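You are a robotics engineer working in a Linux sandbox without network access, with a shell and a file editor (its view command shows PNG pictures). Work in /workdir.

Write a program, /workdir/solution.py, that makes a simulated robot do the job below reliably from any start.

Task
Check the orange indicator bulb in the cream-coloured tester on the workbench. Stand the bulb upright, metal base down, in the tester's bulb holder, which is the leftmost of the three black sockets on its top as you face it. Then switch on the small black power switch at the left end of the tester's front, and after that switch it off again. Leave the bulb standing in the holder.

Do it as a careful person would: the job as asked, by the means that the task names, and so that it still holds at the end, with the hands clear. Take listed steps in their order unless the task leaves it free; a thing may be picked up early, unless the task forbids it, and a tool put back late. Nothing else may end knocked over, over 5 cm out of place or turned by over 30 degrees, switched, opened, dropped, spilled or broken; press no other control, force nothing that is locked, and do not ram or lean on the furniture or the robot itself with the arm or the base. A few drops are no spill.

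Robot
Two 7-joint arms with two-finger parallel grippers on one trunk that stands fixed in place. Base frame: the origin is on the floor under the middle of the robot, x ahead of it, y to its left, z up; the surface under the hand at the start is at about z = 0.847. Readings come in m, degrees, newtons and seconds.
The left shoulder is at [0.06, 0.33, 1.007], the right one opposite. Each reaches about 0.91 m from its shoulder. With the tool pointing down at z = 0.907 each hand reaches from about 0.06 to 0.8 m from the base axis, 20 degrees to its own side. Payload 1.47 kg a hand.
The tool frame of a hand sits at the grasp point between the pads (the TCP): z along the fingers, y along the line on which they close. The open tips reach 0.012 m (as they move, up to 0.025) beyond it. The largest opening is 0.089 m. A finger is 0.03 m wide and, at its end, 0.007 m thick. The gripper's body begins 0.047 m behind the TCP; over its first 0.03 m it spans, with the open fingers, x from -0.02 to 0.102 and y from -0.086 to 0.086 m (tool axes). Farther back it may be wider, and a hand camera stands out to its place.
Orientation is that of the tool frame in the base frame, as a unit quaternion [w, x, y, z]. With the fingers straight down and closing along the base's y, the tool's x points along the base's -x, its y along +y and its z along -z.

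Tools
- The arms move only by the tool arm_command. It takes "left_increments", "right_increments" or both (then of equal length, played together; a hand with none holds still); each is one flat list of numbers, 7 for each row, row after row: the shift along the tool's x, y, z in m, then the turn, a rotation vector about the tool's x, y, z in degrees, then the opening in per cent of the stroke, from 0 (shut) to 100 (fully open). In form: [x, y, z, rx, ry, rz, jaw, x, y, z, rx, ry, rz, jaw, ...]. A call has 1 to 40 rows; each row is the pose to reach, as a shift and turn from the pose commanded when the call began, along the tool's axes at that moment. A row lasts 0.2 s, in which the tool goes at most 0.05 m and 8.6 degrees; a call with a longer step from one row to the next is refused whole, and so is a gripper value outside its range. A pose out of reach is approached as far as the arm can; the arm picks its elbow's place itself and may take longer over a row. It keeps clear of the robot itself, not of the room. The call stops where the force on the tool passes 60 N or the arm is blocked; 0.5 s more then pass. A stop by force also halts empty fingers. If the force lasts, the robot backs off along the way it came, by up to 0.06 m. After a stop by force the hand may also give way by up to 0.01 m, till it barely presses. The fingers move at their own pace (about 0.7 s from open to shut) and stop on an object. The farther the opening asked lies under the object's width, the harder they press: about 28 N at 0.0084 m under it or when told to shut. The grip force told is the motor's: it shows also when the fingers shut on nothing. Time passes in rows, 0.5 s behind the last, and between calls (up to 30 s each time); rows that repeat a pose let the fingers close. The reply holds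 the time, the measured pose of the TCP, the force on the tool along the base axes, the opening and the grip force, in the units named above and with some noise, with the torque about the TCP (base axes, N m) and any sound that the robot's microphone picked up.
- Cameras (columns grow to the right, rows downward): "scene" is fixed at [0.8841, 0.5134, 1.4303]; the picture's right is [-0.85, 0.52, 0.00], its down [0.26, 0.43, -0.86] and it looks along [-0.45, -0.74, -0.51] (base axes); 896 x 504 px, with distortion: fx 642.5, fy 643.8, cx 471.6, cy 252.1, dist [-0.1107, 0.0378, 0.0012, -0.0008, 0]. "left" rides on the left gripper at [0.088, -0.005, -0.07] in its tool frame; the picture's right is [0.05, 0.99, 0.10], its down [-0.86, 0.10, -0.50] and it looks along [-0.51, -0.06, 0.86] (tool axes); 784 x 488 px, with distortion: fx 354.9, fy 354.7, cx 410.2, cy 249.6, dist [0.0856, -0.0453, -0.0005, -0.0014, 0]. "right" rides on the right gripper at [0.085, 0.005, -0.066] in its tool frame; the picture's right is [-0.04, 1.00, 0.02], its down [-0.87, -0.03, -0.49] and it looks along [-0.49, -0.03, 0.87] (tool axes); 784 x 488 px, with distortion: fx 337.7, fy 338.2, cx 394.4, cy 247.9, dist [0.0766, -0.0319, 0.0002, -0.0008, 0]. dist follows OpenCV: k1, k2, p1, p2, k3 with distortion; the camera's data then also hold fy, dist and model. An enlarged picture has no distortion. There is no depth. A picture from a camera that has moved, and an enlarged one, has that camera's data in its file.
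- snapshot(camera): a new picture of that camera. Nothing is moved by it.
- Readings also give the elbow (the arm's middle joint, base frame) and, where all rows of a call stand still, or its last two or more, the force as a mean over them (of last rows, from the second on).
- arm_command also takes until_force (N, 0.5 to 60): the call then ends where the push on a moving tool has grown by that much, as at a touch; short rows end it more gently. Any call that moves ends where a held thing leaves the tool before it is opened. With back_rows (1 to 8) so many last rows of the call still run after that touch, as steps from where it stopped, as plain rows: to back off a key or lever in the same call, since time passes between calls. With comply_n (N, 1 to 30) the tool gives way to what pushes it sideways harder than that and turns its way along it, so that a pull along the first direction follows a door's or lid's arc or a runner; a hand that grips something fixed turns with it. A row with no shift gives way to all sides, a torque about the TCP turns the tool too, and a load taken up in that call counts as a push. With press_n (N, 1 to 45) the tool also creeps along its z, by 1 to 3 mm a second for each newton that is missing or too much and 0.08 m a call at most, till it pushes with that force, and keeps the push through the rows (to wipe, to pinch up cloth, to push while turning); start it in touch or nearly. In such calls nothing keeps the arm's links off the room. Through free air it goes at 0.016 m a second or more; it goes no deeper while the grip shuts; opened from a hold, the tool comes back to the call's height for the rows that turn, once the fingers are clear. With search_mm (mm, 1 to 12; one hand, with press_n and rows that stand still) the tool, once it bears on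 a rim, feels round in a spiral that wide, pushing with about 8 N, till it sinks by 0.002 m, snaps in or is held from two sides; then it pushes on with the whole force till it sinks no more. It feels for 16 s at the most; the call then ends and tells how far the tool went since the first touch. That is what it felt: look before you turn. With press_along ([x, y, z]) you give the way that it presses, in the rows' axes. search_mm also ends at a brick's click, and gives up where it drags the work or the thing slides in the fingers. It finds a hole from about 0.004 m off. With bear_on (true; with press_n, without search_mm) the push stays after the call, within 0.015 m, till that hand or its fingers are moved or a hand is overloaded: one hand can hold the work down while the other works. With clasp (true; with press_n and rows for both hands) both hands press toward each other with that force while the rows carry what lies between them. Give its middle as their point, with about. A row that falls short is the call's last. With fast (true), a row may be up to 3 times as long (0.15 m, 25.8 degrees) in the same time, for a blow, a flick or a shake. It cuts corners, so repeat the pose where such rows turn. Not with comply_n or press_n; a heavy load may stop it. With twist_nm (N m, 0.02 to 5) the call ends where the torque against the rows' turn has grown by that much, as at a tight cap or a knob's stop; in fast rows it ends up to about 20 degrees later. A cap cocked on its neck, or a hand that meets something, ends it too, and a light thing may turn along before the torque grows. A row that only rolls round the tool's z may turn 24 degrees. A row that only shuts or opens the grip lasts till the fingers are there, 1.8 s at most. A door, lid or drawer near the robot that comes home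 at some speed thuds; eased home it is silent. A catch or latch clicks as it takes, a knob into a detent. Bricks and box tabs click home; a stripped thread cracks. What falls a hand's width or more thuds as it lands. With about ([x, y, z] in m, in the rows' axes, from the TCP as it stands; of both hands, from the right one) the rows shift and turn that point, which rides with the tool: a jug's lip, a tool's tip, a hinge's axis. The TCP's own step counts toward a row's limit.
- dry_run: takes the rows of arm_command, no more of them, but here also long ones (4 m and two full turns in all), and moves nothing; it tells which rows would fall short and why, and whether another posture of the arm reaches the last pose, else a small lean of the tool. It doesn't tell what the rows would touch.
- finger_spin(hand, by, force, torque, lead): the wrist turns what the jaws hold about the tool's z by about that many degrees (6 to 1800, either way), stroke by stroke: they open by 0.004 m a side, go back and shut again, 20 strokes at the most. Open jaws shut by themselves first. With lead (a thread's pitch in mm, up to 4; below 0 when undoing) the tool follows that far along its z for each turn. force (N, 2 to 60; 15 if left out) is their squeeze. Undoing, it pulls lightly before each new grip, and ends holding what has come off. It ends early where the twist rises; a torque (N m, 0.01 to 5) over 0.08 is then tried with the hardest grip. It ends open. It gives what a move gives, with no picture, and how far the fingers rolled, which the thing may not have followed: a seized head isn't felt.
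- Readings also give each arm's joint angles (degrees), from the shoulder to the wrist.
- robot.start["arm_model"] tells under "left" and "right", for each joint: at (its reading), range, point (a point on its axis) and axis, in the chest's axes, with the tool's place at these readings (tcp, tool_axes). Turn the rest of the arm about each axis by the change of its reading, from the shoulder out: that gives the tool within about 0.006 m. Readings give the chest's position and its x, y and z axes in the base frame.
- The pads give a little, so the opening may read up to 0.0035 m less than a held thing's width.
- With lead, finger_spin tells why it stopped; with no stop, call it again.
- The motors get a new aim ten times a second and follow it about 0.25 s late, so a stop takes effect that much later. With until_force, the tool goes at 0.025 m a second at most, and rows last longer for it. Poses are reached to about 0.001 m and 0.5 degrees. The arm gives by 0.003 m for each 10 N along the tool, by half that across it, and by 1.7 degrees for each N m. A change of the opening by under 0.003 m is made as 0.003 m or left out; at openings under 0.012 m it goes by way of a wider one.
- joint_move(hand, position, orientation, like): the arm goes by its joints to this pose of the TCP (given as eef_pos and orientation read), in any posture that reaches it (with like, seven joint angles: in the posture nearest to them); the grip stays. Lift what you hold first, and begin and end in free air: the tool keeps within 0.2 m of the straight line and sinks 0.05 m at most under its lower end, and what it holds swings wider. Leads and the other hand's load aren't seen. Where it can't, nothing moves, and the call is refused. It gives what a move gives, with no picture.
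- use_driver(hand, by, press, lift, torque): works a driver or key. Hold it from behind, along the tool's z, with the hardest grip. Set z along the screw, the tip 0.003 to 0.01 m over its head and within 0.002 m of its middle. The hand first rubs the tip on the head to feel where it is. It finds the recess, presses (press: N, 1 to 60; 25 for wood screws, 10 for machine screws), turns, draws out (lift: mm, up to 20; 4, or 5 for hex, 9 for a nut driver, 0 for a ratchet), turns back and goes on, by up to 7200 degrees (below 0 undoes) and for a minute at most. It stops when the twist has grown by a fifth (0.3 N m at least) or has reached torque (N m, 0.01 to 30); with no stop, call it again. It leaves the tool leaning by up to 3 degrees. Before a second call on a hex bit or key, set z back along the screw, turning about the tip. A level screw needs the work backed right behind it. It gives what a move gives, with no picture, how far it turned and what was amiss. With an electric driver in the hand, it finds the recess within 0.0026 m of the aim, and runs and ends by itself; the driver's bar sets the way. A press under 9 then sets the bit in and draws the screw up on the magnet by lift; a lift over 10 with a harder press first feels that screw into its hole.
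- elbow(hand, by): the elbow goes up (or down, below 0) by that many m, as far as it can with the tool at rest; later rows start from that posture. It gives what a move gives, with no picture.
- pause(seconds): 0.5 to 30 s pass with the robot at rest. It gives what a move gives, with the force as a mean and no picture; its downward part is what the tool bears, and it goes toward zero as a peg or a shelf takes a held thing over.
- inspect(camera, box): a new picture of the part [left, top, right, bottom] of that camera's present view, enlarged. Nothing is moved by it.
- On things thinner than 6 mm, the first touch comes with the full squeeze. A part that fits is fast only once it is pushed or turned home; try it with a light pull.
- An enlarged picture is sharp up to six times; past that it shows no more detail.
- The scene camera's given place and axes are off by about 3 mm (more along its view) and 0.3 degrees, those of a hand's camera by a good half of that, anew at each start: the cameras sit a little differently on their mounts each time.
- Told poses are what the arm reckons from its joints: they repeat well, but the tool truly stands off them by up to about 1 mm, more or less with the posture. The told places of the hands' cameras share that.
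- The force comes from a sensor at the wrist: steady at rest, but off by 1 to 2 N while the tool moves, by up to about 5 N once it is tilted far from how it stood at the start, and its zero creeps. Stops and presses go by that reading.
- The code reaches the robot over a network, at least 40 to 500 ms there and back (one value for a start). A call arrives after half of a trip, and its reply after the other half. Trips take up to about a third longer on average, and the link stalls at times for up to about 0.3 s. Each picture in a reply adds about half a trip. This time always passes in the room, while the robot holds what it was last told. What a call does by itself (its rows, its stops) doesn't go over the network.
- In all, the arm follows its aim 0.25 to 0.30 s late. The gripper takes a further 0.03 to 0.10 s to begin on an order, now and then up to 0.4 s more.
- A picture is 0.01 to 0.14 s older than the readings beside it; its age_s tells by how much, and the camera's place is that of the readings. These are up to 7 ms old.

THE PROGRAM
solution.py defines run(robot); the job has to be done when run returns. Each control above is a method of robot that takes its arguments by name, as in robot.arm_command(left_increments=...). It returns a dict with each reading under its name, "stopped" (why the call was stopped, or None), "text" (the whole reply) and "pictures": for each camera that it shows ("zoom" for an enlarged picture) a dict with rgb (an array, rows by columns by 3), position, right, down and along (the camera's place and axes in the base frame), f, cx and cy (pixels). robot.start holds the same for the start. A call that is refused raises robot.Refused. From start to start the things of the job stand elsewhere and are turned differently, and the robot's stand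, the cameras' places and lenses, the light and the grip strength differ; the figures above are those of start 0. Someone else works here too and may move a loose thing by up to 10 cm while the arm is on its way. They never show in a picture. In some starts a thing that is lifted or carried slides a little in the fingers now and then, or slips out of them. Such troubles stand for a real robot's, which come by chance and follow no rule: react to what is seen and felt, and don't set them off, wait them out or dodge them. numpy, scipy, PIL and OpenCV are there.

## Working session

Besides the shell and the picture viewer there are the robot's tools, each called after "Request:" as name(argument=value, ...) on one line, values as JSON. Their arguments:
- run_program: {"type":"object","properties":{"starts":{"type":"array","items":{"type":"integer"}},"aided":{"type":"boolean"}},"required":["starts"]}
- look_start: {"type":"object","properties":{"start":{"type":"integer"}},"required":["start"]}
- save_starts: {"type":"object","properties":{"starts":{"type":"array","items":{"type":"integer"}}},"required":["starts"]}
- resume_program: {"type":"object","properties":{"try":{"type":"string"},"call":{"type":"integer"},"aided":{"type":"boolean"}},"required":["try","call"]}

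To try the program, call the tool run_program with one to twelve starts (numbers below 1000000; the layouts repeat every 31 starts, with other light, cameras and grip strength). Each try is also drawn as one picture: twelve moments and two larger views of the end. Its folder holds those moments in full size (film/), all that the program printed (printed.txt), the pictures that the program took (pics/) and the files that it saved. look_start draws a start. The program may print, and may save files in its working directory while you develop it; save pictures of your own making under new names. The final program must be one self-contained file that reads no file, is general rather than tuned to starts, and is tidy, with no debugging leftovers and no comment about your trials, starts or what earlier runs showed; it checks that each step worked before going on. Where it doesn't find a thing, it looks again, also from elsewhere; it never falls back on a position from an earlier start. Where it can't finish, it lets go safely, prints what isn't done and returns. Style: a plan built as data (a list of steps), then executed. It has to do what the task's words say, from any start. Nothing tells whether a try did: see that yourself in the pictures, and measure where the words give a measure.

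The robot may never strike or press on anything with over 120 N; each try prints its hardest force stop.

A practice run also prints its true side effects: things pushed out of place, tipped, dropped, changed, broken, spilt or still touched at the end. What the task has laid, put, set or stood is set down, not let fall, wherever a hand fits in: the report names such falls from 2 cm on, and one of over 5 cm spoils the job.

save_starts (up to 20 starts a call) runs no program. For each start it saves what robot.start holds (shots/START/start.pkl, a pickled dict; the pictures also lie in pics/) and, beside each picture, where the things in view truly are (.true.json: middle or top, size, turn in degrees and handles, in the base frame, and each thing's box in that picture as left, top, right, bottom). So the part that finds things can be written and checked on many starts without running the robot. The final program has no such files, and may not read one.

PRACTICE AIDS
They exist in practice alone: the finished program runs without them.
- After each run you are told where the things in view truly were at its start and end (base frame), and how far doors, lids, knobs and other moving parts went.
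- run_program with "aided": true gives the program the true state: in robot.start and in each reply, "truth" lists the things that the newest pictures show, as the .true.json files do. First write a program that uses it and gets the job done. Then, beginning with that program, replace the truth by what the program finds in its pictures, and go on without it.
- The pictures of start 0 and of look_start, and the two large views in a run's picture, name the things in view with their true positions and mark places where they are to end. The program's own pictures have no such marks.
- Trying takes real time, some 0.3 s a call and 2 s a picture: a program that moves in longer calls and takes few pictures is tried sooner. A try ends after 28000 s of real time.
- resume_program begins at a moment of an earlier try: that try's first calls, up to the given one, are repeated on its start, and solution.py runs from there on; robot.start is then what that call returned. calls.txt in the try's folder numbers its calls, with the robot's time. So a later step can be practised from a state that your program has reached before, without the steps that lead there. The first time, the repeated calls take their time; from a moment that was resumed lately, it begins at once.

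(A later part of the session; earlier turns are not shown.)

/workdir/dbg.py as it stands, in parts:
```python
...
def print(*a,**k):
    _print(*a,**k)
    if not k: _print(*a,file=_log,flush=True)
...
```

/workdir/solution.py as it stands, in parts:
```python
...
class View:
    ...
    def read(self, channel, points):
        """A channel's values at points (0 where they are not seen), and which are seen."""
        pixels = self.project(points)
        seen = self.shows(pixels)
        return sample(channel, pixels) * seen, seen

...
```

Request:
run_program(starts=[21,22,23,24,25,26,27,28,29,30])

```text
start 21: the program ran to its end; ended at 149 s after 85 calls; force stops 0; side effects: none; picture: runs/030_start21/film.png
truly, at the start (base frame, m): indicator bulb middle [0.379, -0.252, 0.866], turned -9.0 degrees; bulb holder top [0.714, -0.097, 0.93], turned -94.0 degrees; tester power switch middle [0.631, -0.076, 0.889], turned to 0.0 degrees (shut 0.0, open 50.0); relay middle [0.521, -0.252, 0.855], turned 110.0 degrees; scorched fuse middle [0.548, -0.139, 0.845], turned 58.0 degrees; relay middle [0.58, -0.22, 0.855], turned 148.0 degrees; tail light bulb middle [0.592, 0.006, 0.866], turned -124.0 degrees; tail light bulb middle [0.573, -0.04, 0.866], turned -128.0 degrees; chamber pressure dial middle [0.643, 0.068, 0.89], turned to 0.0 degrees (shut 0.0, open 180.0); continuity test button middle [0.621, -0.281, 0.877], slid to -0.0 (shut 0.0, open 0.006); spark test button middle [0.656, 0.193, 0.892], slid to -0.0 (shut 0.0, open 0.006); new spark plug middle [0.586, 0.253, 0.851], turned -2.0 degrees; injector tester bleed valve middle [0.566, -0.442, 0.874], turned to 90.0 degrees (shut 0.0, open 90.0); new spark plug middle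 [0.59, 0.303, 0.851], turned -9.0 degrees; fuse middle [0.622, -0.054, 0.845], turned 64.0 degrees; diesel injector middle [0.541, -0.453, 0.855], turned -4.0 degrees
truly, at the end (base frame, m): indicator bulb middle [0.714, -0.097, 0.954], turned 27.0 degrees; bulb holder top [0.714, -0.097, 0.93], turned -94.0 degrees; tester power switch middle [0.631, -0.076, 0.889], turned to 0.0 degrees (shut 0.0, open 50.0); chamber pressure dial middle [0.643, 0.068, 0.89], turned to 0.0 degrees (shut 0.0, open 180.0); tail light bulb middle [0.592, 0.006, 0.866], turned -124.0 degrees; tail light bulb middle [0.573, -0.04, 0.866], turned -128.0 degrees; fuse middle [0.622, -0.054, 0.845], turned 64.0 degrees; spark test button middle [0.656, 0.193, 0.892], slid to -0.0 (shut 0.0, open 0.006); scorched fuse middle [0.548, -0.139, 0.845], turned 58.0 degrees; relay middle [0.58, -0.22, 0.855], turned 148.0 degrees; new spark plug middle [0.586, 0.253, 0.851], turned -2.0 degrees; relay middle [0.521, -0.252, 0.855], turned 110.0 degrees; continuity test button middle [0.621, -0.281, 0.877], slid to -0.0 (shut 0.0, open 0.006); new spark plug middle [0.59, 0.303, 0.851], turned -9.0 degrees
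truly, parts that move: tester power switch turns from 0 (shut) to 50 (open) degrees: 0 at the start, 0 to 50 on the way, 0 at the end; chamber pressure dial turns from 0 (shut) to 180 (open) degrees: 0 at the start, 0 to 0 on the way, 0 at the end; continuity test button slides from 0 (shut) to 6 (open) mm: -0 at the start, -0 to -0 on the way, -0 at the end; spark test button slides from 0 (shut) to 6 (open) mm: -0 at the start, -0 to -0 on the way, -0 at the end; injector tester bleed valve turns from 0 (shut) to 90 (open) degrees: 90 at the start, 90 to 90 on the way, 90 at the end; main bench second drawer slides from 0 (shut) to 340 (open) mm: 0 at the start, 0 to 0 on the way, 0 at the end; injector tester lever turns from 0 (shut) to 35 (open) degrees: -0 at the start, -0 to -0 on the way, -0 at the end
Done: the bulb stands in the holder; the tester was switched on and off.

start 22: the program ran to its end; ended at 180 s after 105 calls; force stops 0; side effects: none; picture: runs/030_start22/film.png
truly, at the start (base frame, m): indicator bulb middle [0.456, -0.205, 0.878], turned 4.0 degrees; bulb holder top [0.714, -0.072, 0.942], turned -92.0 degrees; tester power switch middle [0.63, -0.053, 0.901], turned to 0.0 degrees (shut 0.0, open 50.0); relay middle [0.564, -0.164, 0.868], turned -114.0 degrees; continuity test button middle [0.627, -0.258, 0.889], slid to -0.0 (shut 0.0, open 0.006); relay middle [0.596, -0.322, 0.868], turned -72.0 degrees; tail light bulb middle [0.567, 0.024, 0.878], turned -63.0 degrees; scorched fuse middle [0.581, -0.074, 0.857], turned 99.0 degrees; tail light bulb middle [0.584, -0.024, 0.878], turned -61.0 degrees; chamber pressure dial middle [0.637, 0.092, 0.902], turned to 0.0 degrees (shut 0.0, open 180.0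); injector tester bleed valve middle [0.577, -0.421, 0.886], turned to 90.0 degrees (shut 0.0, open 90.0); diesel injector middle [0.552, -0.433, 0.866], turned -2.0 degrees; main bench second drawer middle [0.405, -0.169, 0.722], slid to 0.0 (shut 0.0, open 0.34); spark test button middle [0.646, 0.216, 0.904], slid to -0.0 (shut 0.0, open 0.006); new spark plug middle [0.575, 0.274, 0.863], turned 0.0 degrees; fuse middle [0.631, -0.074, 0.857], turned 131.0 degrees
truly, at the end (base frame, m): indicator bulb middle [0.714, -0.072, 0.966], turned 35.0 degrees; bulb holder top [0.714, -0.072, 0.942], turned -92.0 degrees; tester power switch middle [0.63, -0.053, 0.901], turned to 0.0 degrees (shut 0.0, open 50.0); tail light bulb middle [0.567, 0.024, 0.878], turned -63.0 degrees; chamber pressure dial middle [0.637, 0.092, 0.902], turned to 0.0 degrees (shut 0.0, open 180.0); tail light bulb middle [0.584, -0.024, 0.878], turned -61.0 degrees; scorched fuse middle [0.581, -0.074, 0.857], turned 99.0 degrees; fuse middle [0.631, -0.074, 0.857], turned 131.0 degrees; relay middle [0.564, -0.164, 0.868], turned -114.0 degrees; new spark plug middle [0.575, 0.274, 0.863], turned 0.0 degrees; continuity test button middle [0.627, -0.258, 0.889], slid to -0.0 (shut 0.0, open 0.006); new spark plug middle [0.577, 0.325, 0.863], turned -7.0 degrees
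truly, parts that move: tester power switch turns from 0 (shut) to 50 (open) degrees: 0 at the start, 0 to 50 on the way, 0 at the end; continuity test button slides from 0 (shut) to 6 (open) mm: -0 at the start, -0 to -0 on the way, -0 at the end; chamber pressure dial turns from 0 (shut) to 180 (open) degrees: 0 at the start, 0 to 0 on the way, 0 at the end; injector tester bleed valve turns from 0 (shut) to 90 (open) degrees: 90 at the start, 90 to 90 on the way, 90 at the end; main bench second drawer slides from 0 (shut) to 340 (open) mm: 0 at the start, 0 to 0 on the way, 0 at the end; spark test button slides from 0 (shut) to 6 (open) mm: -0 at the start, -0 to -0 on the way, -0 at the end; injector tester lever turns from 0 (shut) to 35 (open) degrees: -0 at the start, -0 to -0 on the way, -0 at the end
Could not pick up the bulb: the bulb is no longer where it was
Done: the bulb stands in the holder; the tester was switched on and off.

start 23: the program ran to its end; ended at 174 s after 97 calls; force stops 0; side effects: none; picture: runs/030_start23/film.png
truly, at the start (base frame, m): indicator bulb middle [0.313, -0.14, 0.878], turned 41.0 degrees; bulb holder top [0.737, 0.114, 0.942], turned -92.0 degrees; tester power switch middle [0.654, 0.132, 0.9], turned to 0.0 degrees (shut 0.0, open 50.0); relay middle [0.524, -0.057, 0.867], turned -8.0 degrees; tail light bulb middle [0.599, 0.164, 0.878], turned -85.0 degrees; tail light bulb middle [0.6, 0.209, 0.878], turned -92.0 degrees; scorched fuse middle [0.58, 0.112, 0.857], turned 110.0 degrees; injector tester bleed valve middle [0.604, -0.236, 0.886], turned to 90.0 degrees (shut 0.0, open 90.0); continuity test button middle [0.652, -0.073, 0.889], slid to -0.0 (shut 0.0, open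 0.006); chamber pressure dial middle [0.659, 0.277, 0.902], turned to 0.0 degrees (shut 0.0, open 180.0); diesel injector middle [0.579, -0.249, 0.866], turned -2.0 degrees; relay middle [0.618, -0.01, 0.867], turned 42.0 degrees
truly, at the end (base frame, m): indicator bulb middle [0.738, 0.115, 0.966], turned 94.0 degrees; bulb holder top [0.737, 0.114, 0.942], turned -92.0 degrees; tester power switch middle [0.654, 0.132, 0.9], turned to 0.0 degrees (shut 0.0, open 50.0); tail light bulb middle [0.599, 0.164, 0.878], turned -85.0 degrees; tail light bulb middle [0.6, 0.209, 0.878], turned -92.0 degrees; chamber pressure dial middle [0.659, 0.277, 0.902], turned to 0.0 degrees (shut 0.0, open 180.0); scorched fuse middle [0.58, 0.112, 0.857], turned 110.0 degrees; fuse middle [0.649, 0.052, 0.857], turned 96.0 degrees; relay middle [0.618, -0.01, 0.867], turned 42.0 degrees; spark test button middle [0.667, 0.402, 0.904], slid to -0.0 (shut 0.0, open 0.006); relay middle [0.524, -0.057, 0.867], turned -8.0 degrees; continuity test button middle [0.652, -0.073, 0.889], slid to -0.0 (shut 0.0, open 0.006); new spark plug middle [0.595, 0.459, 0.863], turned 0.0 degrees; new spark plug middle [0.596, 0.509, 0.863], turned -7.0 degrees
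truly, parts that move: tester power switch turns from 0 (shut) to 50 (open) degrees: 0 at the start, 0 to 50 on the way, 0 at the end; injector tester bleed valve turns from 0 (shut) to 90 (open) degrees: 90 at the start, 90 to 90 on the way, 90 at the end; continuity test button slides from 0 (shut) to 6 (open) mm: -0 at the start, -0 to -0 on the way, -0 at the end; chamber pressure dial turns from 0 (shut) to 180 (open) degrees: 0 at the start, 0 to 0 on the way, 0 at the end; main bench second drawer slides from 0 (shut) to 340 (open) mm: 0 at the start, 0 to 0 on the way, 0 at the end; injector tester lever turns from 0 (shut) to 35 (open) degrees: -0 at the start, -0 to -0 on the way, -0 at the end; spark test button slides from 0 (shut) to 6 (open) mm: -0 at the start, -0 to -0 on the way, -0 at the end
Done: the bulb stands in the holder; the tester was switched on and off.

start 24: the program ran to its end; ended at 135 s after 98 calls; force stops 0; side effects: none; picture: runs/030_start24/film.png
truly, at the start (base frame, m): indicator bulb middle [0.623, -0.219, 0.872], turned 126.0 degrees; bulb holder top [0.734, 0.071, 0.936], turned -95.0 degrees; tester power switch middle [0.652, 0.094, 0.894], turned to 0.0 degrees (shut 0.0, open 50.0); diesel injector middle [0.532, -0.26, 0.86], turned -37.0 degrees; relay middle [0.553, -0.044, 0.862], turned 126.0 degrees; relay middle [0.581, -0.171, 0.862], turned -92.0 degrees; tail light bulb middle [0.586, 0.132, 0.872], turned -102.0 degrees; injector tester bleed valve middle [0.58, -0.271, 0.88], turned to 90.0 degrees (shut 0.0, open 90.0); tail light bulb middle [0.606, 0.179, 0.872], turned -142.0 degrees; fuse middle [0.57, 0.061, 0.851], turned 116.0 degrees; continuity test button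 middle [0.638, -0.111, 0.883], slid to -0.0 (shut 0.0, open 0.006); injector tester lever middle [0.659, -0.436, 1.07], turned to -0.0 degrees (shut 0.0, open 35.0); chamber pressure dial middle [0.666, 0.238, 0.896], turned to 0.0 degrees (shut 0.0, open 180.0); scorched fuse middle [0.636, 0.032, 0.851], turned 100.0 degrees
truly, at the end (base frame, m): indicator bulb middle [0.734, 0.071, 0.96], turned -170.0 degrees; bulb holder top [0.734, 0.071, 0.936], turned -95.0 degrees; tester power switch middle [0.652, 0.094, 0.894], turned to 0.0 degrees (shut 0.0, open 50.0); tail light bulb middle [0.586, 0.132, 0.872], turned -102.0 degrees; tail light bulb middle [0.606, 0.179, 0.872], turned -142.0 degrees; chamber pressure dial middle [0.666, 0.238, 0.896], turned to 0.0 degrees (shut 0.0, open 180.0); fuse middle [0.57, 0.061, 0.851], turned 116.0 degrees; scorched fuse middle [0.636, 0.032, 0.851], turned 100.0 degrees; relay middle [0.553, -0.044, 0.862], turned 126.0 degrees; continuity test button middle [0.638, -0.111, 0.883], slid to -0.0 (shut 0.0, open 0.006); new spark plug middle [0.613, 0.423, 0.857], turned -3.0 degrees; relay middle [0.581, -0.171, 0.862], turned -92.0 degrees; new spark plug middle [0.617, 0.474, 0.857], turned -10.0 degrees
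truly, parts that move: tester power switch turns from 0 (shut) to 50 (open) degrees: 0 at the start, 0 to 50 on the way, 0 at the end; injector tester bleed valve turns from 0 (shut) to 90 (open) degrees: 90 at the start, 90 to 90 on the way, 90 at the end; continuity test button slides from 0 (shut) to 6 (open) mm: -0 at the start, -0 to -0 on the way, -0 at the end; injector tester lever turns from 0 (shut) to 35 (open) degrees: -0 at the start, -0 to -0 on the way, -0 at the end; chamber pressure dial turns from 0 (shut) to 180 (open) degrees: 0 at the start, 0 to 0 on the way, 0 at the end; main bench second drawer slides from 0 (shut) to 340 (open) mm: 0 at the start, 0 to 0 on the way, 0 at the end; spark test button slides from 0 (shut) to 6 (open) mm: -0 at the start, -0 to -0 on the way, -0 at the end; radiator cap tester bleed valve turns from 0 (shut) to 90 (open) degrees: 90 at the start, 90 to 90 on the way, 90 at the end
Done: the bulb stands in the holder; the tester was switched on and off.

start 25: the program ran to its end; ended at 161 s after 105 calls; force stops 0; side effects: none; picture: runs/030_start25/film.png
truly, at the start (base frame, m): indicator bulb middle [0.38, 0.078, 0.873], turned 60.0 degrees; bulb holder top [0.742, 0.0, 0.937], turned -89.0 degrees; tester power switch middle [0.658, 0.014, 0.896], turned to 0.0 degrees (shut 0.0, open 50.0); relay middle [0.54, -0.112, 0.862], turned 93.0 degrees; tail light bulb middle [0.596, 0.098, 0.873], turned -73.0 degrees; fuse middle [0.557, -0.004, 0.852], turned 50.0 degrees; relay middle [0.557, -0.245, 0.862], turned -32.0 degrees; chamber pressure dial middle [0.657, 0.159, 0.897], turned to 0.0 degrees (shut 0.0, open 180.0); tail light bulb middle [0.616, 0.041, 0.873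], turned -55.0 degrees; new spark plug middle [0.584, 0.338, 0.858], turned 3.0 degrees; continuity test button middle [0.666, -0.191, 0.884], slid to -0.0 (shut 0.0, open 0.006); scorched fuse middle [0.636, -0.021, 0.852], turned 90.0 degrees; spark test button middle [0.659, 0.284, 0.899], slid to -0.0 (shut 0.0, open 0.006); new spark plug middle [0.583, 0.388, 0.858], turned -4.0 degrees
truly, at the end (base frame, m): indicator bulb middle [0.742, 0.0, 0.961], turned 48.0 degrees; bulb holder top [0.742, 0.0, 0.937], turned -89.0 degrees; tester power switch middle [0.658, 0.014, 0.896], turned to 0.0 degrees (shut 0.0, open 50.0); tail light bulb middle [0.596, 0.098, 0.873], turned -73.0 degrees; chamber pressure dial middle [0.657, 0.159, 0.897], turned to 0.0 degrees (shut 0.0, open 180.0); tail light bulb middle [0.616, 0.041, 0.873], turned -55.0 degrees; fuse middle [0.557, -0.004, 0.852], turned 50.0 degrees; scorched fuse middle [0.636, -0.021, 0.852], turned 90.0 degrees; spark test button middle [0.659, 0.284, 0.899], slid to -0.0 (shut 0.0, open 0.006); relay middle [0.54, -0.112, 0.862], turned 93.0 degrees; new spark plug middle [0.584, 0.338, 0.858], turned 3.0 degrees; continuity test button middle [0.666, -0.191, 0.884], slid to -0.0 (shut 0.0, open 0.006); new spark plug middle [0.583, 0.388, 0.858], turned -4.0 degrees; relay middle [0.557, -0.245, 0.862], turned -32.0 degrees
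truly, parts that move: tester power switch turns from 0 (shut) to 50 (open) degrees: 0 at the start, 0 to 50 on the way, 0 at the end; chamber pressure dial turns from 0 (shut) to 180 (open) degrees: 0 at the start, 0 to 0 on the way, 0 at the end; continuity test button slides from 0 (shut) to 6 (open) mm: -0 at the start, -0 to -0 on the way, -0 at the end; spark test button slides from 0 (shut) to 6 (open) mm: -0 at the start, -0 to -0 on the way, -0 at the end; main bench second drawer slides from 0 (shut) to 340 (open) mm: 0 at the start, 0 to 0 on the way, 0 at the end; injector tester bleed valve turns from 0 (shut) to 90 (open) degrees: 90 at the start, 90 to 90 on the way, 90 at the end; injector tester lever turns from 0 (shut) to 35 (open) degrees: -0 at the start, -0 to -0 on the way, -0 at the end
Could not pick up the bulb: the bulb is no longer where it was
Done: the bulb stands in the holder; the tester was switched on and off.

start 26: the program ran to its end; ended at 137 s after 87 calls; force stops 0; side effects: none; picture: runs/030_start26/film.png
truly, at the start (base frame, m): indicator bulb middle [0.4, -0.092, 0.864], turned 142.0 degrees; bulb holder top [0.702, -0.04, 0.928], turned -93.0 degrees; tester power switch middle [0.619, -0.021, 0.887], turned to 0.0 degrees (shut 0.0, open 50.0); tail light bulb middle [0.579, 0.063, 0.864], turned -148.0 degrees; tail light bulb middle [0.558, 0.016, 0.864], turned -44.0 degrees; chamber pressure dial middle [0.627, 0.123, 0.888], turned to 0.0 degrees (shut 0.0, open 180.0); fuse middle [0.518, -0.03, 0.843], turned 111.0 degrees; spark test button middle [0.637, 0.248, 0.89], slid to -0.0 (shut 0.0, open 0.006); relay middle [0.523, -0.295, 0.854], turned 76.0 degrees; new spark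 plug middle [0.566, 0.306, 0.849], turned -1.0 degrees; relay middle [0.575, -0.183, 0.854], turned -106.0 degrees; continuity test button middle [0.614, -0.226, 0.875], slid to -0.0 (shut 0.0, open 0.006)
truly, at the end (base frame, m): indicator bulb middle [0.703, -0.042, 0.952], turned 163.0 degrees; bulb holder top [0.702, -0.04, 0.928], turned -93.0 degrees; tester power switch middle [0.619, -0.021, 0.887], turned to 0.0 degrees (shut 0.0, open 50.0); tail light bulb middle [0.579, 0.063, 0.864], turned -148.0 degrees; tail light bulb middle [0.558, 0.016, 0.864], turned -44.0 degrees; chamber pressure dial middle [0.627, 0.123, 0.888], turned to 0.0 degrees (shut 0.0, open 180.0); fuse middle [0.518, -0.03, 0.843], turned 111.0 degrees; relay middle [0.575, -0.183, 0.854], turned -106.0 degrees; new spark plug middle [0.566, 0.306, 0.849], turned -1.0 degrees; continuity test button middle [0.614, -0.226, 0.875], slid to -0.0 (shut 0.0, open 0.006); relay middle [0.523, -0.295, 0.854], turned 76.0 degrees
truly, parts that move: tester power switch turns from 0 (shut) to 50 (open) degrees: 0 at the start, 0 to 50 on the way, 0 at the end; chamber pressure dial turns from 0 (shut) to 180 (open) degrees: 0 at the start, 0 to 0 on the way, 0 at the end; spark test button slides from 0 (shut) to 6 (open) mm: -0 at the start, -0 to -0 on the way, -0 at the end; continuity test button slides from 0 (shut) to 6 (open) mm: -0 at the start, -0 to -0 on the way, -0 at the end; main bench second drawer slides from 0 (shut) to 340 (open) mm: 0 at the start, 0 to 0 on the way, 0 at the end; injector tester bleed valve turns from 0 (shut) to 90 (open) degrees: 90 at the start, 90 to 90 on the way, 90 at the end; injector tester lever turns from 0 (shut) to 35 (open) degrees: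 -0 at the start, -0 to -0 on the way, -0 at the end
Done: the bulb stands in the holder; the tester was switched on and off.

start 27: the program ran to its end; ended at 159 s after 98 calls; force stops 0; side effects: none; picture: runs/030_start27/film.png
truly, at the start (base frame, m): indicator bulb middle [0.36, -0.305, 0.868], turned -119.0 degrees; bulb holder top [0.747, -0.098, 0.932], turned -95.0 degrees; tester power switch middle [0.665, -0.075, 0.89], turned to 0.0 degrees (shut 0.0, open 50.0); tail light bulb middle [0.601, -0.035, 0.868], turned -103.0 degrees; tail light bulb middle [0.617, 0.005, 0.868], turned -95.0 degrees; chamber pressure dial middle [0.68, 0.069, 0.892], turned to 0.0 degrees (shut 0.0, open 180.0); scorched fuse middle [0.572, -0.141, 0.847], turned 102.0 degrees; spark test button middle [0.696, 0.194, 0.894], slid to -0.0 (shut 0.0, open 0.006); new spark plug middle [0.628, 0.255, 0.853], turned -3.0 degrees; fuse middle [0.638, -0.128, 0.847], turned 103.0 degrees; new spark plug middle [0.632, 0.305, 0.853], turned -10.0 degrees; relay middle [0.595, -0.304, 0.858], turned 159.0 degrees
truly, at the end (base frame, m): indicator bulb middle [0.748, -0.098, 0.956], turned -86.0 degrees; bulb holder top [0.747, -0.098, 0.932], turned -95.0 degrees; tester power switch middle [0.665, -0.075, 0.89], turned to 0.0 degrees (shut 0.0, open 50.0); tail light bulb middle [0.617, 0.005, 0.868], turned -95.0 degrees; tail light bulb middle [0.601, -0.035, 0.868], turned -103.0 degrees; chamber pressure dial middle [0.68, 0.069, 0.892], turned to 0.0 degrees (shut 0.0, open 180.0); fuse middle [0.638, -0.128, 0.847], turned 103.0 degrees; scorched fuse middle [0.572, -0.141, 0.847], turned 102.0 degrees; spark test button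 middle [0.696, 0.194, 0.894], slid to -0.0 (shut 0.0, open 0.006); relay middle [0.632, -0.243, 0.858], turned -83.0 degrees; new spark plug middle [0.628, 0.255, 0.853], turned -3.0 degrees; continuity test button middle [0.651, -0.279, 0.879], slid to -0.0 (shut 0.0, open 0.006); new spark plug middle [0.632, 0.305, 0.853], turned -10.0 degrees; relay middle [0.595, -0.304, 0.858], turned 159.0 degrees
truly, parts that move: tester power switch turns from 0 (shut) to 50 (open) degrees: 0 at the start, 0 to 50 on the way, 0 at the end; chamber pressure dial turns from 0 (shut) to 180 (open) degrees: 0 at the start, 0 to 0 on the way, 0 at the end; spark test button slides from 0 (shut) to 6 (open) mm: -0 at the start, -0 to -0 on the way, -0 at the end; continuity test button slides from 0 (shut) to 6 (open) mm: -0 at the start, -0 to -0 on the way, -0 at the end; main bench second drawer slides from 0 (shut) to 340 (open) mm: 0 at the start, 0 to 0 on the way, 0 at the end; injector tester bleed valve turns from 0 (shut) to 90 (open) degrees: 90 at the start, 90 to 90 on the way, 90 at the end; injector tester lever turns from 0 (shut) to 35 (open) degrees: -0 at the start, -0 to -0 on the way, -0 at the end
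Done: the bulb stands in the holder; the tester was switched on and off.

start 28: the program ran to its end; ended at 163 s after 87 calls; force stops 0; side effects: none; picture: runs/030_start28/film.png
truly, at the start (base frame, m): indicator bulb middle [0.562, 0.047, 0.866], turned -75.0 degrees; bulb holder top [0.75, -0.011, 0.93], turned -93.0 degrees; tester power switch middle [0.667, 0.008, 0.889], turned to 0.0 degrees (shut 0.0, open 50.0); tail light bulb middle [0.616, 0.091, 0.866], turned -118.0 degrees; relay middle [0.586, -0.113, 0.856], turned -116.0 degrees; tail light bulb middle [0.617, 0.037, 0.866], turned -100.0 degrees; chamber pressure dial middle [0.676, 0.153, 0.89], turned to 0.0 degrees (shut 0.0, open 180.0); new spark plug middle [0.626, 0.312, 0.851], turned 5.0 degrees; relay middle [0.625, -0.201, 0.856], turned -96.0 degrees; spark test button middle [0.686, 0.278, 0.892], slid to -0.0 (shut 0.0, open 0.006)
truly, at the end (base frame, m): indicator bulb middle [0.75, -0.012, 0.954], turned -72.0 degrees; bulb holder top [0.75, -0.011, 0.93], turned -93.0 degrees; tester power switch middle [0.667, 0.008, 0.888], turned to 0.0 degrees (shut 0.0, open 50.0); tail light bulb middle [0.616, 0.091, 0.866], turned -118.0 degrees; tail light bulb middle [0.617, 0.037, 0.866], turned -100.0 degrees; chamber pressure dial middle [0.676, 0.153, 0.89], turned to 0.0 degrees (shut 0.0, open 180.0); fuse middle [0.659, -0.038, 0.845], turned 38.0 degrees; relay middle [0.586, -0.113, 0.856], turned -116.0 degrees; scorched fuse middle [0.654, -0.125, 0.845], turned 118.0 degrees; new spark plug middle [0.626, 0.312, 0.851], turned 5.0 degrees; continuity test button middle [0.662, -0.197, 0.877], slid to -0.0 (shut 0.0, open 0.006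); relay middle [0.625, -0.201, 0.856], turned -96.0 degrees; new spark plug middle [0.617, 0.387, 0.851], turned -8.0 degrees
truly, parts that move: tester power switch turns from 0 (shut) to 50 (open) degrees: 0 at the start, 0 to 50 on the way, 0 at the end; chamber pressure dial turns from 0 (shut) to 180 (open) degrees: 0 at the start, 0 to 0 on the way, 0 at the end; spark test button slides from 0 (shut) to 6 (open) mm: -0 at the start, -0 to -0 on the way, -0 at the end; continuity test button slides from 0 (shut) to 6 (open) mm: -0 at the start, -0 to -0 on the way, -0 at the end; main bench second drawer slides from 0 (shut) to 340 (open) mm: 0 at the start, 0 to 0 on the way, 0 at the end; injector tester bleed valve turns from 0 (shut) to 90 (open) degrees: 90 at the start, 90 to 90 on the way, 90 at the end; injector tester lever turns from 0 (shut) to 35 (open) degrees: -0 at the start, -0 to -0 on the way, -0 at the end
Done: the bulb stands in the holder; the tester was switched on and off.

start 29: the program ran to its end; ended at 144 s after 85 calls; force stops 0; side effects: none; picture: runs/030_start29/film.png
truly, at the start (base frame, m): indicator bulb middle [0.369, -0.034, 0.884], turned -39.0 degrees; bulb holder top [0.709, 0.036, 0.948], turned -92.0 degrees; tester power switch middle [0.625, 0.053, 0.907], turned to 0.0 degrees (shut 0.0, open 50.0); relay middle [0.537, -0.194, 0.875], turned -144.0 degrees; relay middle [0.539, -0.088, 0.875], turned -57.0 degrees; scorched fuse middle [0.552, -0.02, 0.863], turned 114.0 degrees; continuity test button middle [0.624, -0.152, 0.895], slid to -0.0 (shut 0.0, open 0.006); injector tester bleed valve middle [0.576, -0.315, 0.892], turned to 90.0 degrees (shut 0.0, open 90.0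); diesel injector middle [0.551, -0.327, 0.872], turned -2.0 degrees; tail light bulb middle [0.577, 0.14, 0.884], turned -102.0 degrees; fuse middle [0.607, 0.021, 0.863], turned 33.0 degrees; tail light bulb middle [0.582, 0.086, 0.884], turned -71.0 degrees; chamber pressure dial middle [0.63, 0.198, 0.908], turned to 0.0 degrees (shut 0.0, open 180.0); main bench second drawer middle [0.401, -0.065, 0.728], slid to 0.0 (shut 0.0, open 0.34); spark test button middle [0.638, 0.323, 0.91], slid to -0.0 (shut 0.0, open 0.006); new spark plug middle [0.566, 0.38, 0.869], turned 0.0 degrees
truly, at the end (base frame, m): indicator bulb middle [0.709, 0.035, 0.972], turned -13.0 degrees; bulb holder top [0.709, 0.036, 0.948], turned -92.0 degrees; tester power switch middle [0.625, 0.053, 0.906], turned to 0.0 degrees (shut 0.0, open 50.0); tail light bulb middle [0.577, 0.14, 0.884], turned -102.0 degrees; tail light bulb middle [0.582, 0.086, 0.884], turned -71.0 degrees; chamber pressure dial middle [0.63, 0.198, 0.908], turned to 0.0 degrees (shut 0.0, open 180.0); fuse middle [0.607, 0.021, 0.863], turned 33.0 degrees; scorched fuse middle [0.552, -0.02, 0.863], turned 114.0 degrees; spark test button middle [0.638, 0.323, 0.91], slid to -0.0 (shut 0.0, open 0.006); relay middle [0.539, -0.088, 0.875], turned -57.0 degrees; continuity test button middle [0.624, -0.152, 0.895], slid to -0.0 (shut 0.0, open 0.006); new spark plug middle [0.566, 0.38, 0.869], turned 0.0 degrees; relay middle [0.537, -0.194, 0.875], turned -144.0 degrees; new spark plug middle [0.567, 0.43, 0.869], turned -7.0 degrees
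truly, parts that move: tester power switch turns from 0 (shut) to 50 (open) degrees: 0 at the start, 0 to 50 on the way, 0 at the end; continuity test button slides from 0 (shut) to 6 (open) mm: -0 at the start, -0 to -0 on the way, -0 at the end; injector tester bleed valve turns from 0 (shut) to 90 (open) degrees: 90 at the start, 90 to 90 on the way, 90 at the end; chamber pressure dial turns from 0 (shut) to 180 (open) degrees: 0 at the start, 0 to 0 on the way, 0 at the end; main bench second drawer slides from 0 (shut) to 340 (open) mm: 0 at the start, 0 to 0 on the way, 0 at the end; spark test button slides from 0 (shut) to 6 (open) mm: -0 at the start, -0 to -0 on the way, -0 at the end
Done: the bulb stands in the holder; the tester was switched on and off.

start 30: the program ran to its end; ended at 136 s after 91 calls; force stops 0; side effects: none; picture: runs/030_start30/film.png
truly, at the start (base frame, m): indicator bulb middle [0.453, -0.178, 0.869], turned 109.0 degrees; bulb holder top [0.735, 0.162, 0.934], turned -91.0 degrees; tester power switch middle [0.651, 0.179, 0.892], turned to 0.0 degrees (shut 0.0, open 50.0); relay middle [0.551, -0.048, 0.86], turned -67.0 degrees; diesel injector middle [0.539, -0.214, 0.858], turned 13.0 degrees; tail light bulb middle [0.59, 0.204, 0.869], turned -76.0 degrees; injector tester bleed valve middle [0.604, -0.19, 0.877], turned to 90.0 degrees (shut 0.0, open 90.0); tail light bulb middle [0.597, 0.255, 0.869], turned -91.0 degrees; scorched fuse middle [0.568, 0.14, 0.848], turned 61.0 degrees; injector tester lever middle [0.694, -0.349, 1.068], turned to -0.0 degrees (shut 0.0, open 35.0); relay middle [0.62, -0.016, 0.86], turned -96.0 degrees; continuity test button middle [0.651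, -0.026, 0.881], slid to -0.0 (shut 0.0, open 0.006); fuse middle [0.59, 0.098, 0.848], turned 121.0 degrees
truly, at the end (base frame, m): indicator bulb middle [0.734, 0.162, 0.957], turned 146.0 degrees; bulb holder top [0.735, 0.162, 0.934], turned -91.0 degrees; tester power switch middle [0.651, 0.179, 0.892], turned to 0.0 degrees (shut 0.0, open 50.0); tail light bulb middle [0.59, 0.204, 0.869], turned -76.0 degrees; tail light bulb middle [0.597, 0.255, 0.869], turned -91.0 degrees; chamber pressure dial middle [0.655, 0.324, 0.894], turned to 0.0 degrees (shut 0.0, open 180.0); scorched fuse middle [0.568, 0.14, 0.848], turned 61.0 degrees; fuse middle [0.59, 0.098, 0.848], turned 121.0 degrees; relay middle [0.62, -0.016, 0.86], turned -96.0 degrees; continuity test button middle [0.651, -0.026, 0.881], slid to -0.0 (shut 0.0, open 0.006); relay middle [0.551, -0.048, 0.86], turned -67.0 degrees
truly, parts that move: tester power switch turns from 0 (shut) to 50 (open) degrees: 0 at the start, 0 to 50 on the way, 0 at the end; injector tester bleed valve turns from 0 (shut) to 90 (open) degrees: 90 at the start, 90 to 90 on the way, 90 at the end; injector tester lever turns from 0 (shut) to 35 (open) degrees: -0 at the start, -0 to -0 on the way, -0 at the end; continuity test button slides from 0 (shut) to 6 (open) mm: -0 at the start, -0 to -0 on the way, -0 at the end; chamber pressure dial turns from 0 (shut) to 180 (open) degrees: 0 at the start, 0 to 0 on the way, 0 at the end; main bench second drawer slides from 0 (shut) to 340 (open) mm: 0 at the start, 0 to 0 on the way, 0 at the end; spark test button slides from 0 (shut) to 6 (open) mm: -0 at the start, -0 to -0 on the way, -0 at the end; radiator cap tester bleed valve turns from 0 (shut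) to 90 (open) degrees: 90 at the start, 90 to 90 on the way, 90 at the end
Done: the bulb stands in the holder; the tester was switched on and off.
```

```bash
cd /workdir; cmp solution.py /tmp/final_v2.py && echo same; ls runs/030_start24/pics | tail -30; ls runs/030_start24/film; cut -c1-150 runs/030_start24/calls.txt | head -100
```

```text
same
011_left.json
011_left.png
012_zoom.json
012_zoom.png
017_zoom.json
017_zoom.png
021_zoom.json
021_zoom.png
027_zoom.json
027_zoom.png
030_zoom.json
030_zoom.png
036_zoom.json
036_zoom.png
038_zoom.json
038_zoom.png
041_zoom.json
041_zoom.png
048_zoom.json
048_zoom.png
065_zoom.json
065_zoom.png
081_zoom.json
081_zoom.png
096_zoom.json
096_zoom.png
111_zoom.json
111_zoom.png
117_zoom.json
117_zoom.png
00_0s.png
01_13s.png
02_27s.png
03_43s.png
04_55s.png
05_66s.png
06_77s.png
07_88s.png
08_99s.png
09_111s.png
10_124s.png
11_135s.png
1 7.0 s arm_command
2 9.2 s joint_move
3 11.4 s joint_move
4 11.4 s inspect
5 12.8 s joint_move
6 12.9 s snapshot
7 14.2 s joint_move
8 15.2 s arm_command
9 15.2 s snapshot
10 15.4 s inspect
11 17.0 s arm_command
12 18.2 s joint_move
13 19.0 s arm_command
14 19.0 s inspect
15 19.9 s arm_command
16 21.3 s joint_move
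17 22.1 s arm_command
18 22.2 s inspect
19 27.5 s arm_command
20 29.6 s joint_move
21 30.9 s arm_command
22 32.3 s arm_command
23 32.4 s inspect
24 36.9 s arm_command
25 36.9 s inspect
26 38.9 s arm_command
27 41.1 s arm_command
28 43.2 s joint_move
29 44.0 s arm_command
30 44.0 s inspect
31 45.6 s arm_command
32 45.7 s inspect
33 49.5 s arm_command
34 49.6 s inspect
35 50.9 s arm_command
36 52.8 s arm_command
37 53.6 s arm_command
38 54.8 s joint_move
39 55.5 s arm_command
40 55.6 s inspect
41 57.1 s arm_command
42 57.9 s arm_command
43 59.4 s joint_move
44 60.8 s arm_command
45 62.2 s arm_command
46 63.6 s arm_command
47 64.4 s arm_command
48 65.2 s arm_command
49 66.0 s arm_command
50 66.8 s arm_command
51 69.0 s arm_command
52 70.4 s joint_move
53 71.6 s arm_command
54 71.7 s inspect
55 73.0 s arm_command
56 74.6 s arm_command
57 76.0 s joint_move
58 77.4 s arm_command
59 80.2 s arm_command
60 81.4 s arm_command
61 82.6 s arm_command
62 84.2 s arm_command
63 85.8 s arm_command
64 88.0 s arm_command
65 89.5 s joint_move
66 90.7 s arm_command
67 90.7 s inspect
68 92.5 s arm_command
69 93.7 s joint_move
70 95.1 s arm_command
71 97.9 s arm_command
72 99.1 s arm_command
73 100.3 s arm_command
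74 102.0 s arm_command
75 104.4 s arm_command
76 106.6 s arm_command
77 108.0 s joint_move
78 109.2 s arm_command
79 109.3 s inspect
80 111.2 s arm_command
81 112.4 s joint_move
82 113.8 s arm_command
83 116.4 s arm_command
84 117.6 s arm_command
85 118.8 s arm_command
86 120.4 s arm_command
87 122.1 s arm_command
88 124.3 s arm_command
89 125.7 s joint_move
90 126.9 s arm_command
91 127.0 s inspect
92 128.7 s arm_command
93 130.6 s joint_move
94 131.4 s arm_command
95 132.6 s arm_command
96 132.7 s inspect
97 133.6 s arm_command
98 135.4 s joint_move
```

```bash
cd /workdir && python - <<'E'
import glob
from PIL import Image, ImageDraw
W,H=196,160
sheet=Image.new('RGB',(W*8,H*10))
for r,s in enumerate(range(21,31)):
    z=sorted(glob.glob(f'runs/030_start{s}/pics/*_zoom.png'))
    print(s,len(z))
    for c,f in enumerate(z[-8:]):
        im=Image.open(f).convert('RGB');w,h=im.size
        cw=int(h*W/H);im=im.crop(((w-cw)//2,0,(w+cw)//2,h)).resize((W,H))
        ImageDraw.Draw(im).text((2,2),f'{s} {f[-12:-9]}',fill=(0,255,0))
        sheet.paste(im,(c*W,r*H))
sheet.save('/tmp/final_sheet.png')
E
```

```text
21 14
22 18
23 15
24 15
25 18
26 15
27 15
28 15
29 14
30 17
```

View /tmp/final_sheet.png

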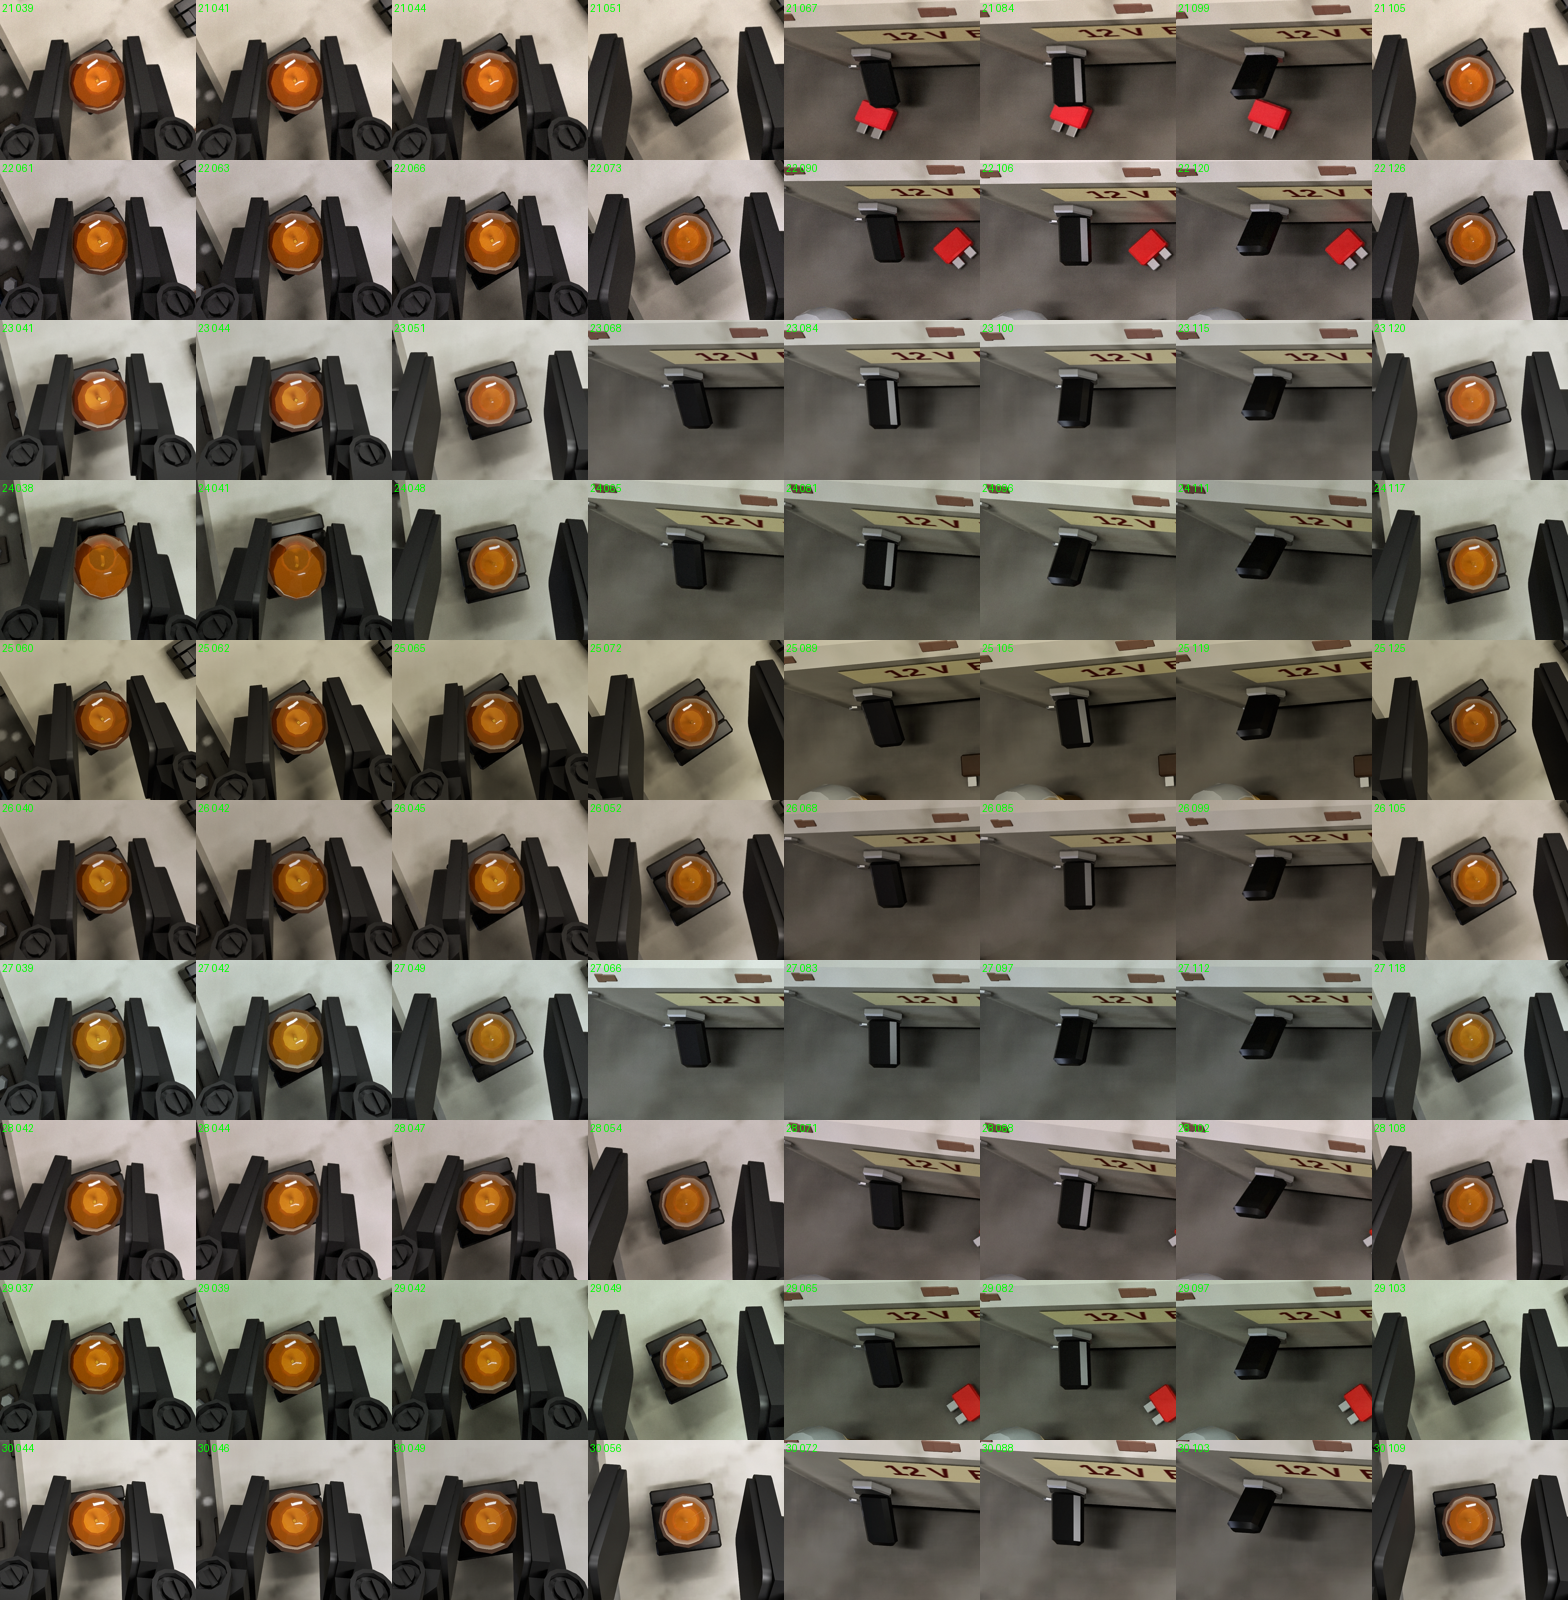

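View /workdir/runs/030_start25/film.png

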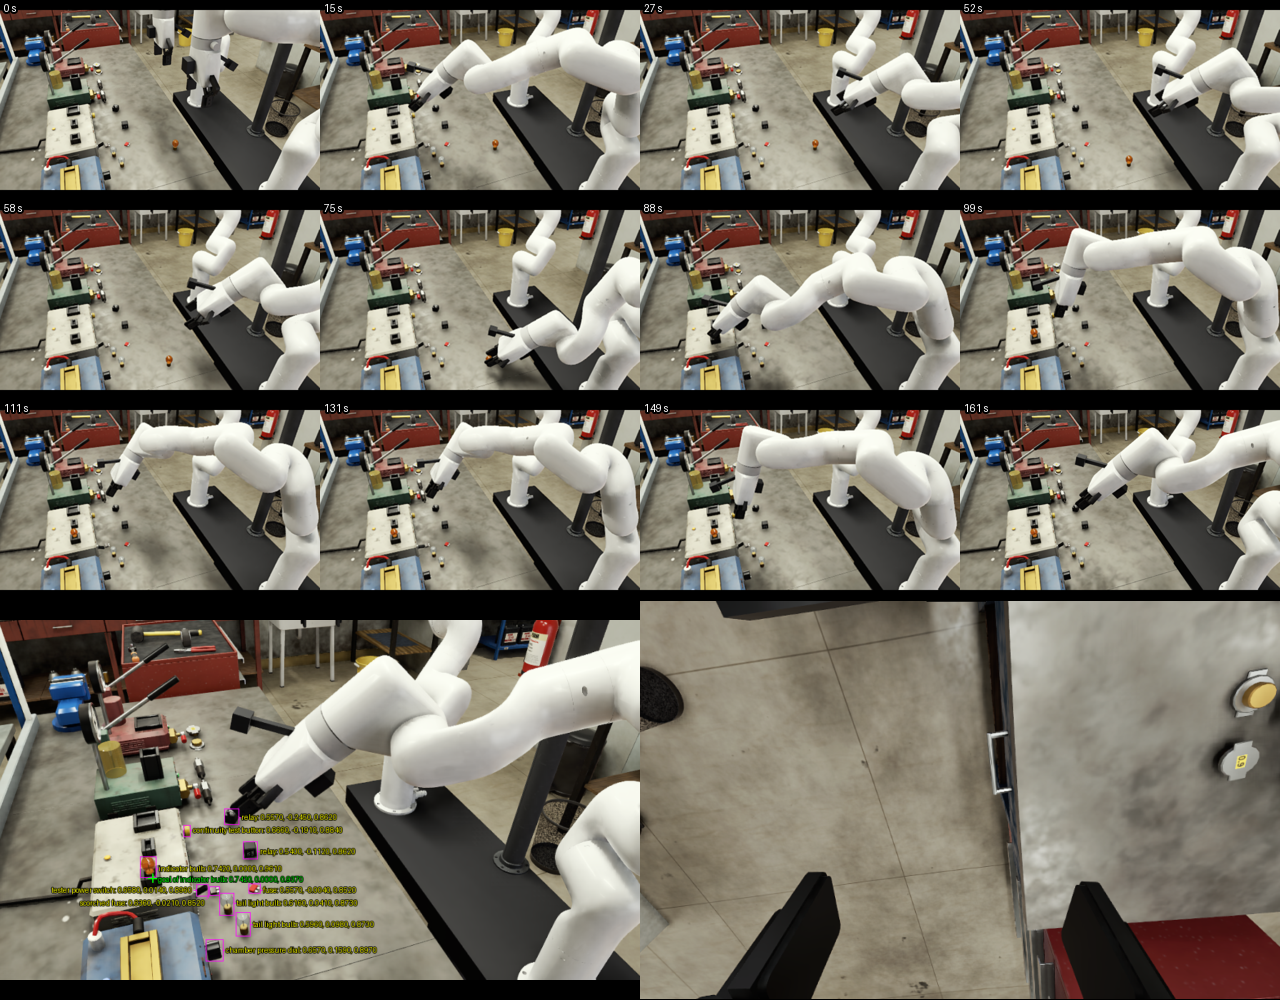

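View /workdir/runs/030_start22/film.png

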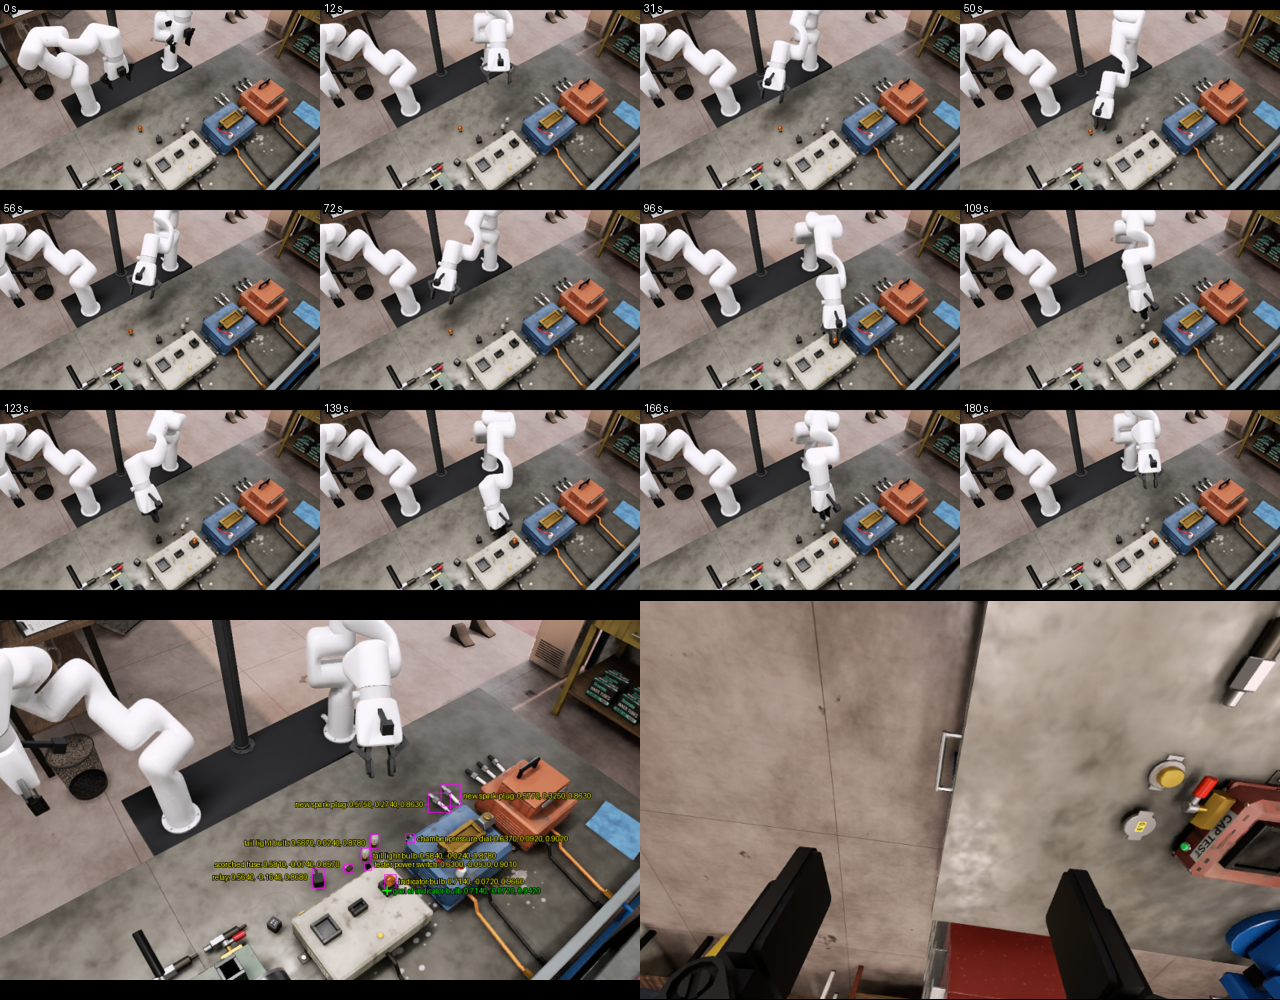

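```bash
cd /workdir && cmp solution.py /tmp/final_v2.py && echo "same as the file that ran" && python - <<'E'
import ast,re,collections
s=open('solution.py').read();t=ast.parse(s)
words=collections.Counter(re.findall(r'[A-Za-z_]\w*',s))
names=set()
for n in ast.walk(t):
    if isinstance(n,(ast.FunctionDef,ast.ClassDef)):names.add(n.name)
    elif isinstance(n,ast.Name) and isinstance(n.ctx,ast.Store):names.add(n.id)
    elif isinstance(n,ast.alias):names.add((n.asname or n.name))
print('used once:',[n for n in names if words[n]<2])
print('suspect words:',re.findall(r'(?i)\b(truth|debug|log\(|open\(|pickle|imwrite|sleep|trial)\w*',s))
E
grep -c "no longer" runs/029_*/printed.txt runs/030_*/printed.txt | grep -v ':0' | wc -l
```

```text
same as the file that ran
used once: ['run']
suspect words: ['log(', 'log(']
8
```

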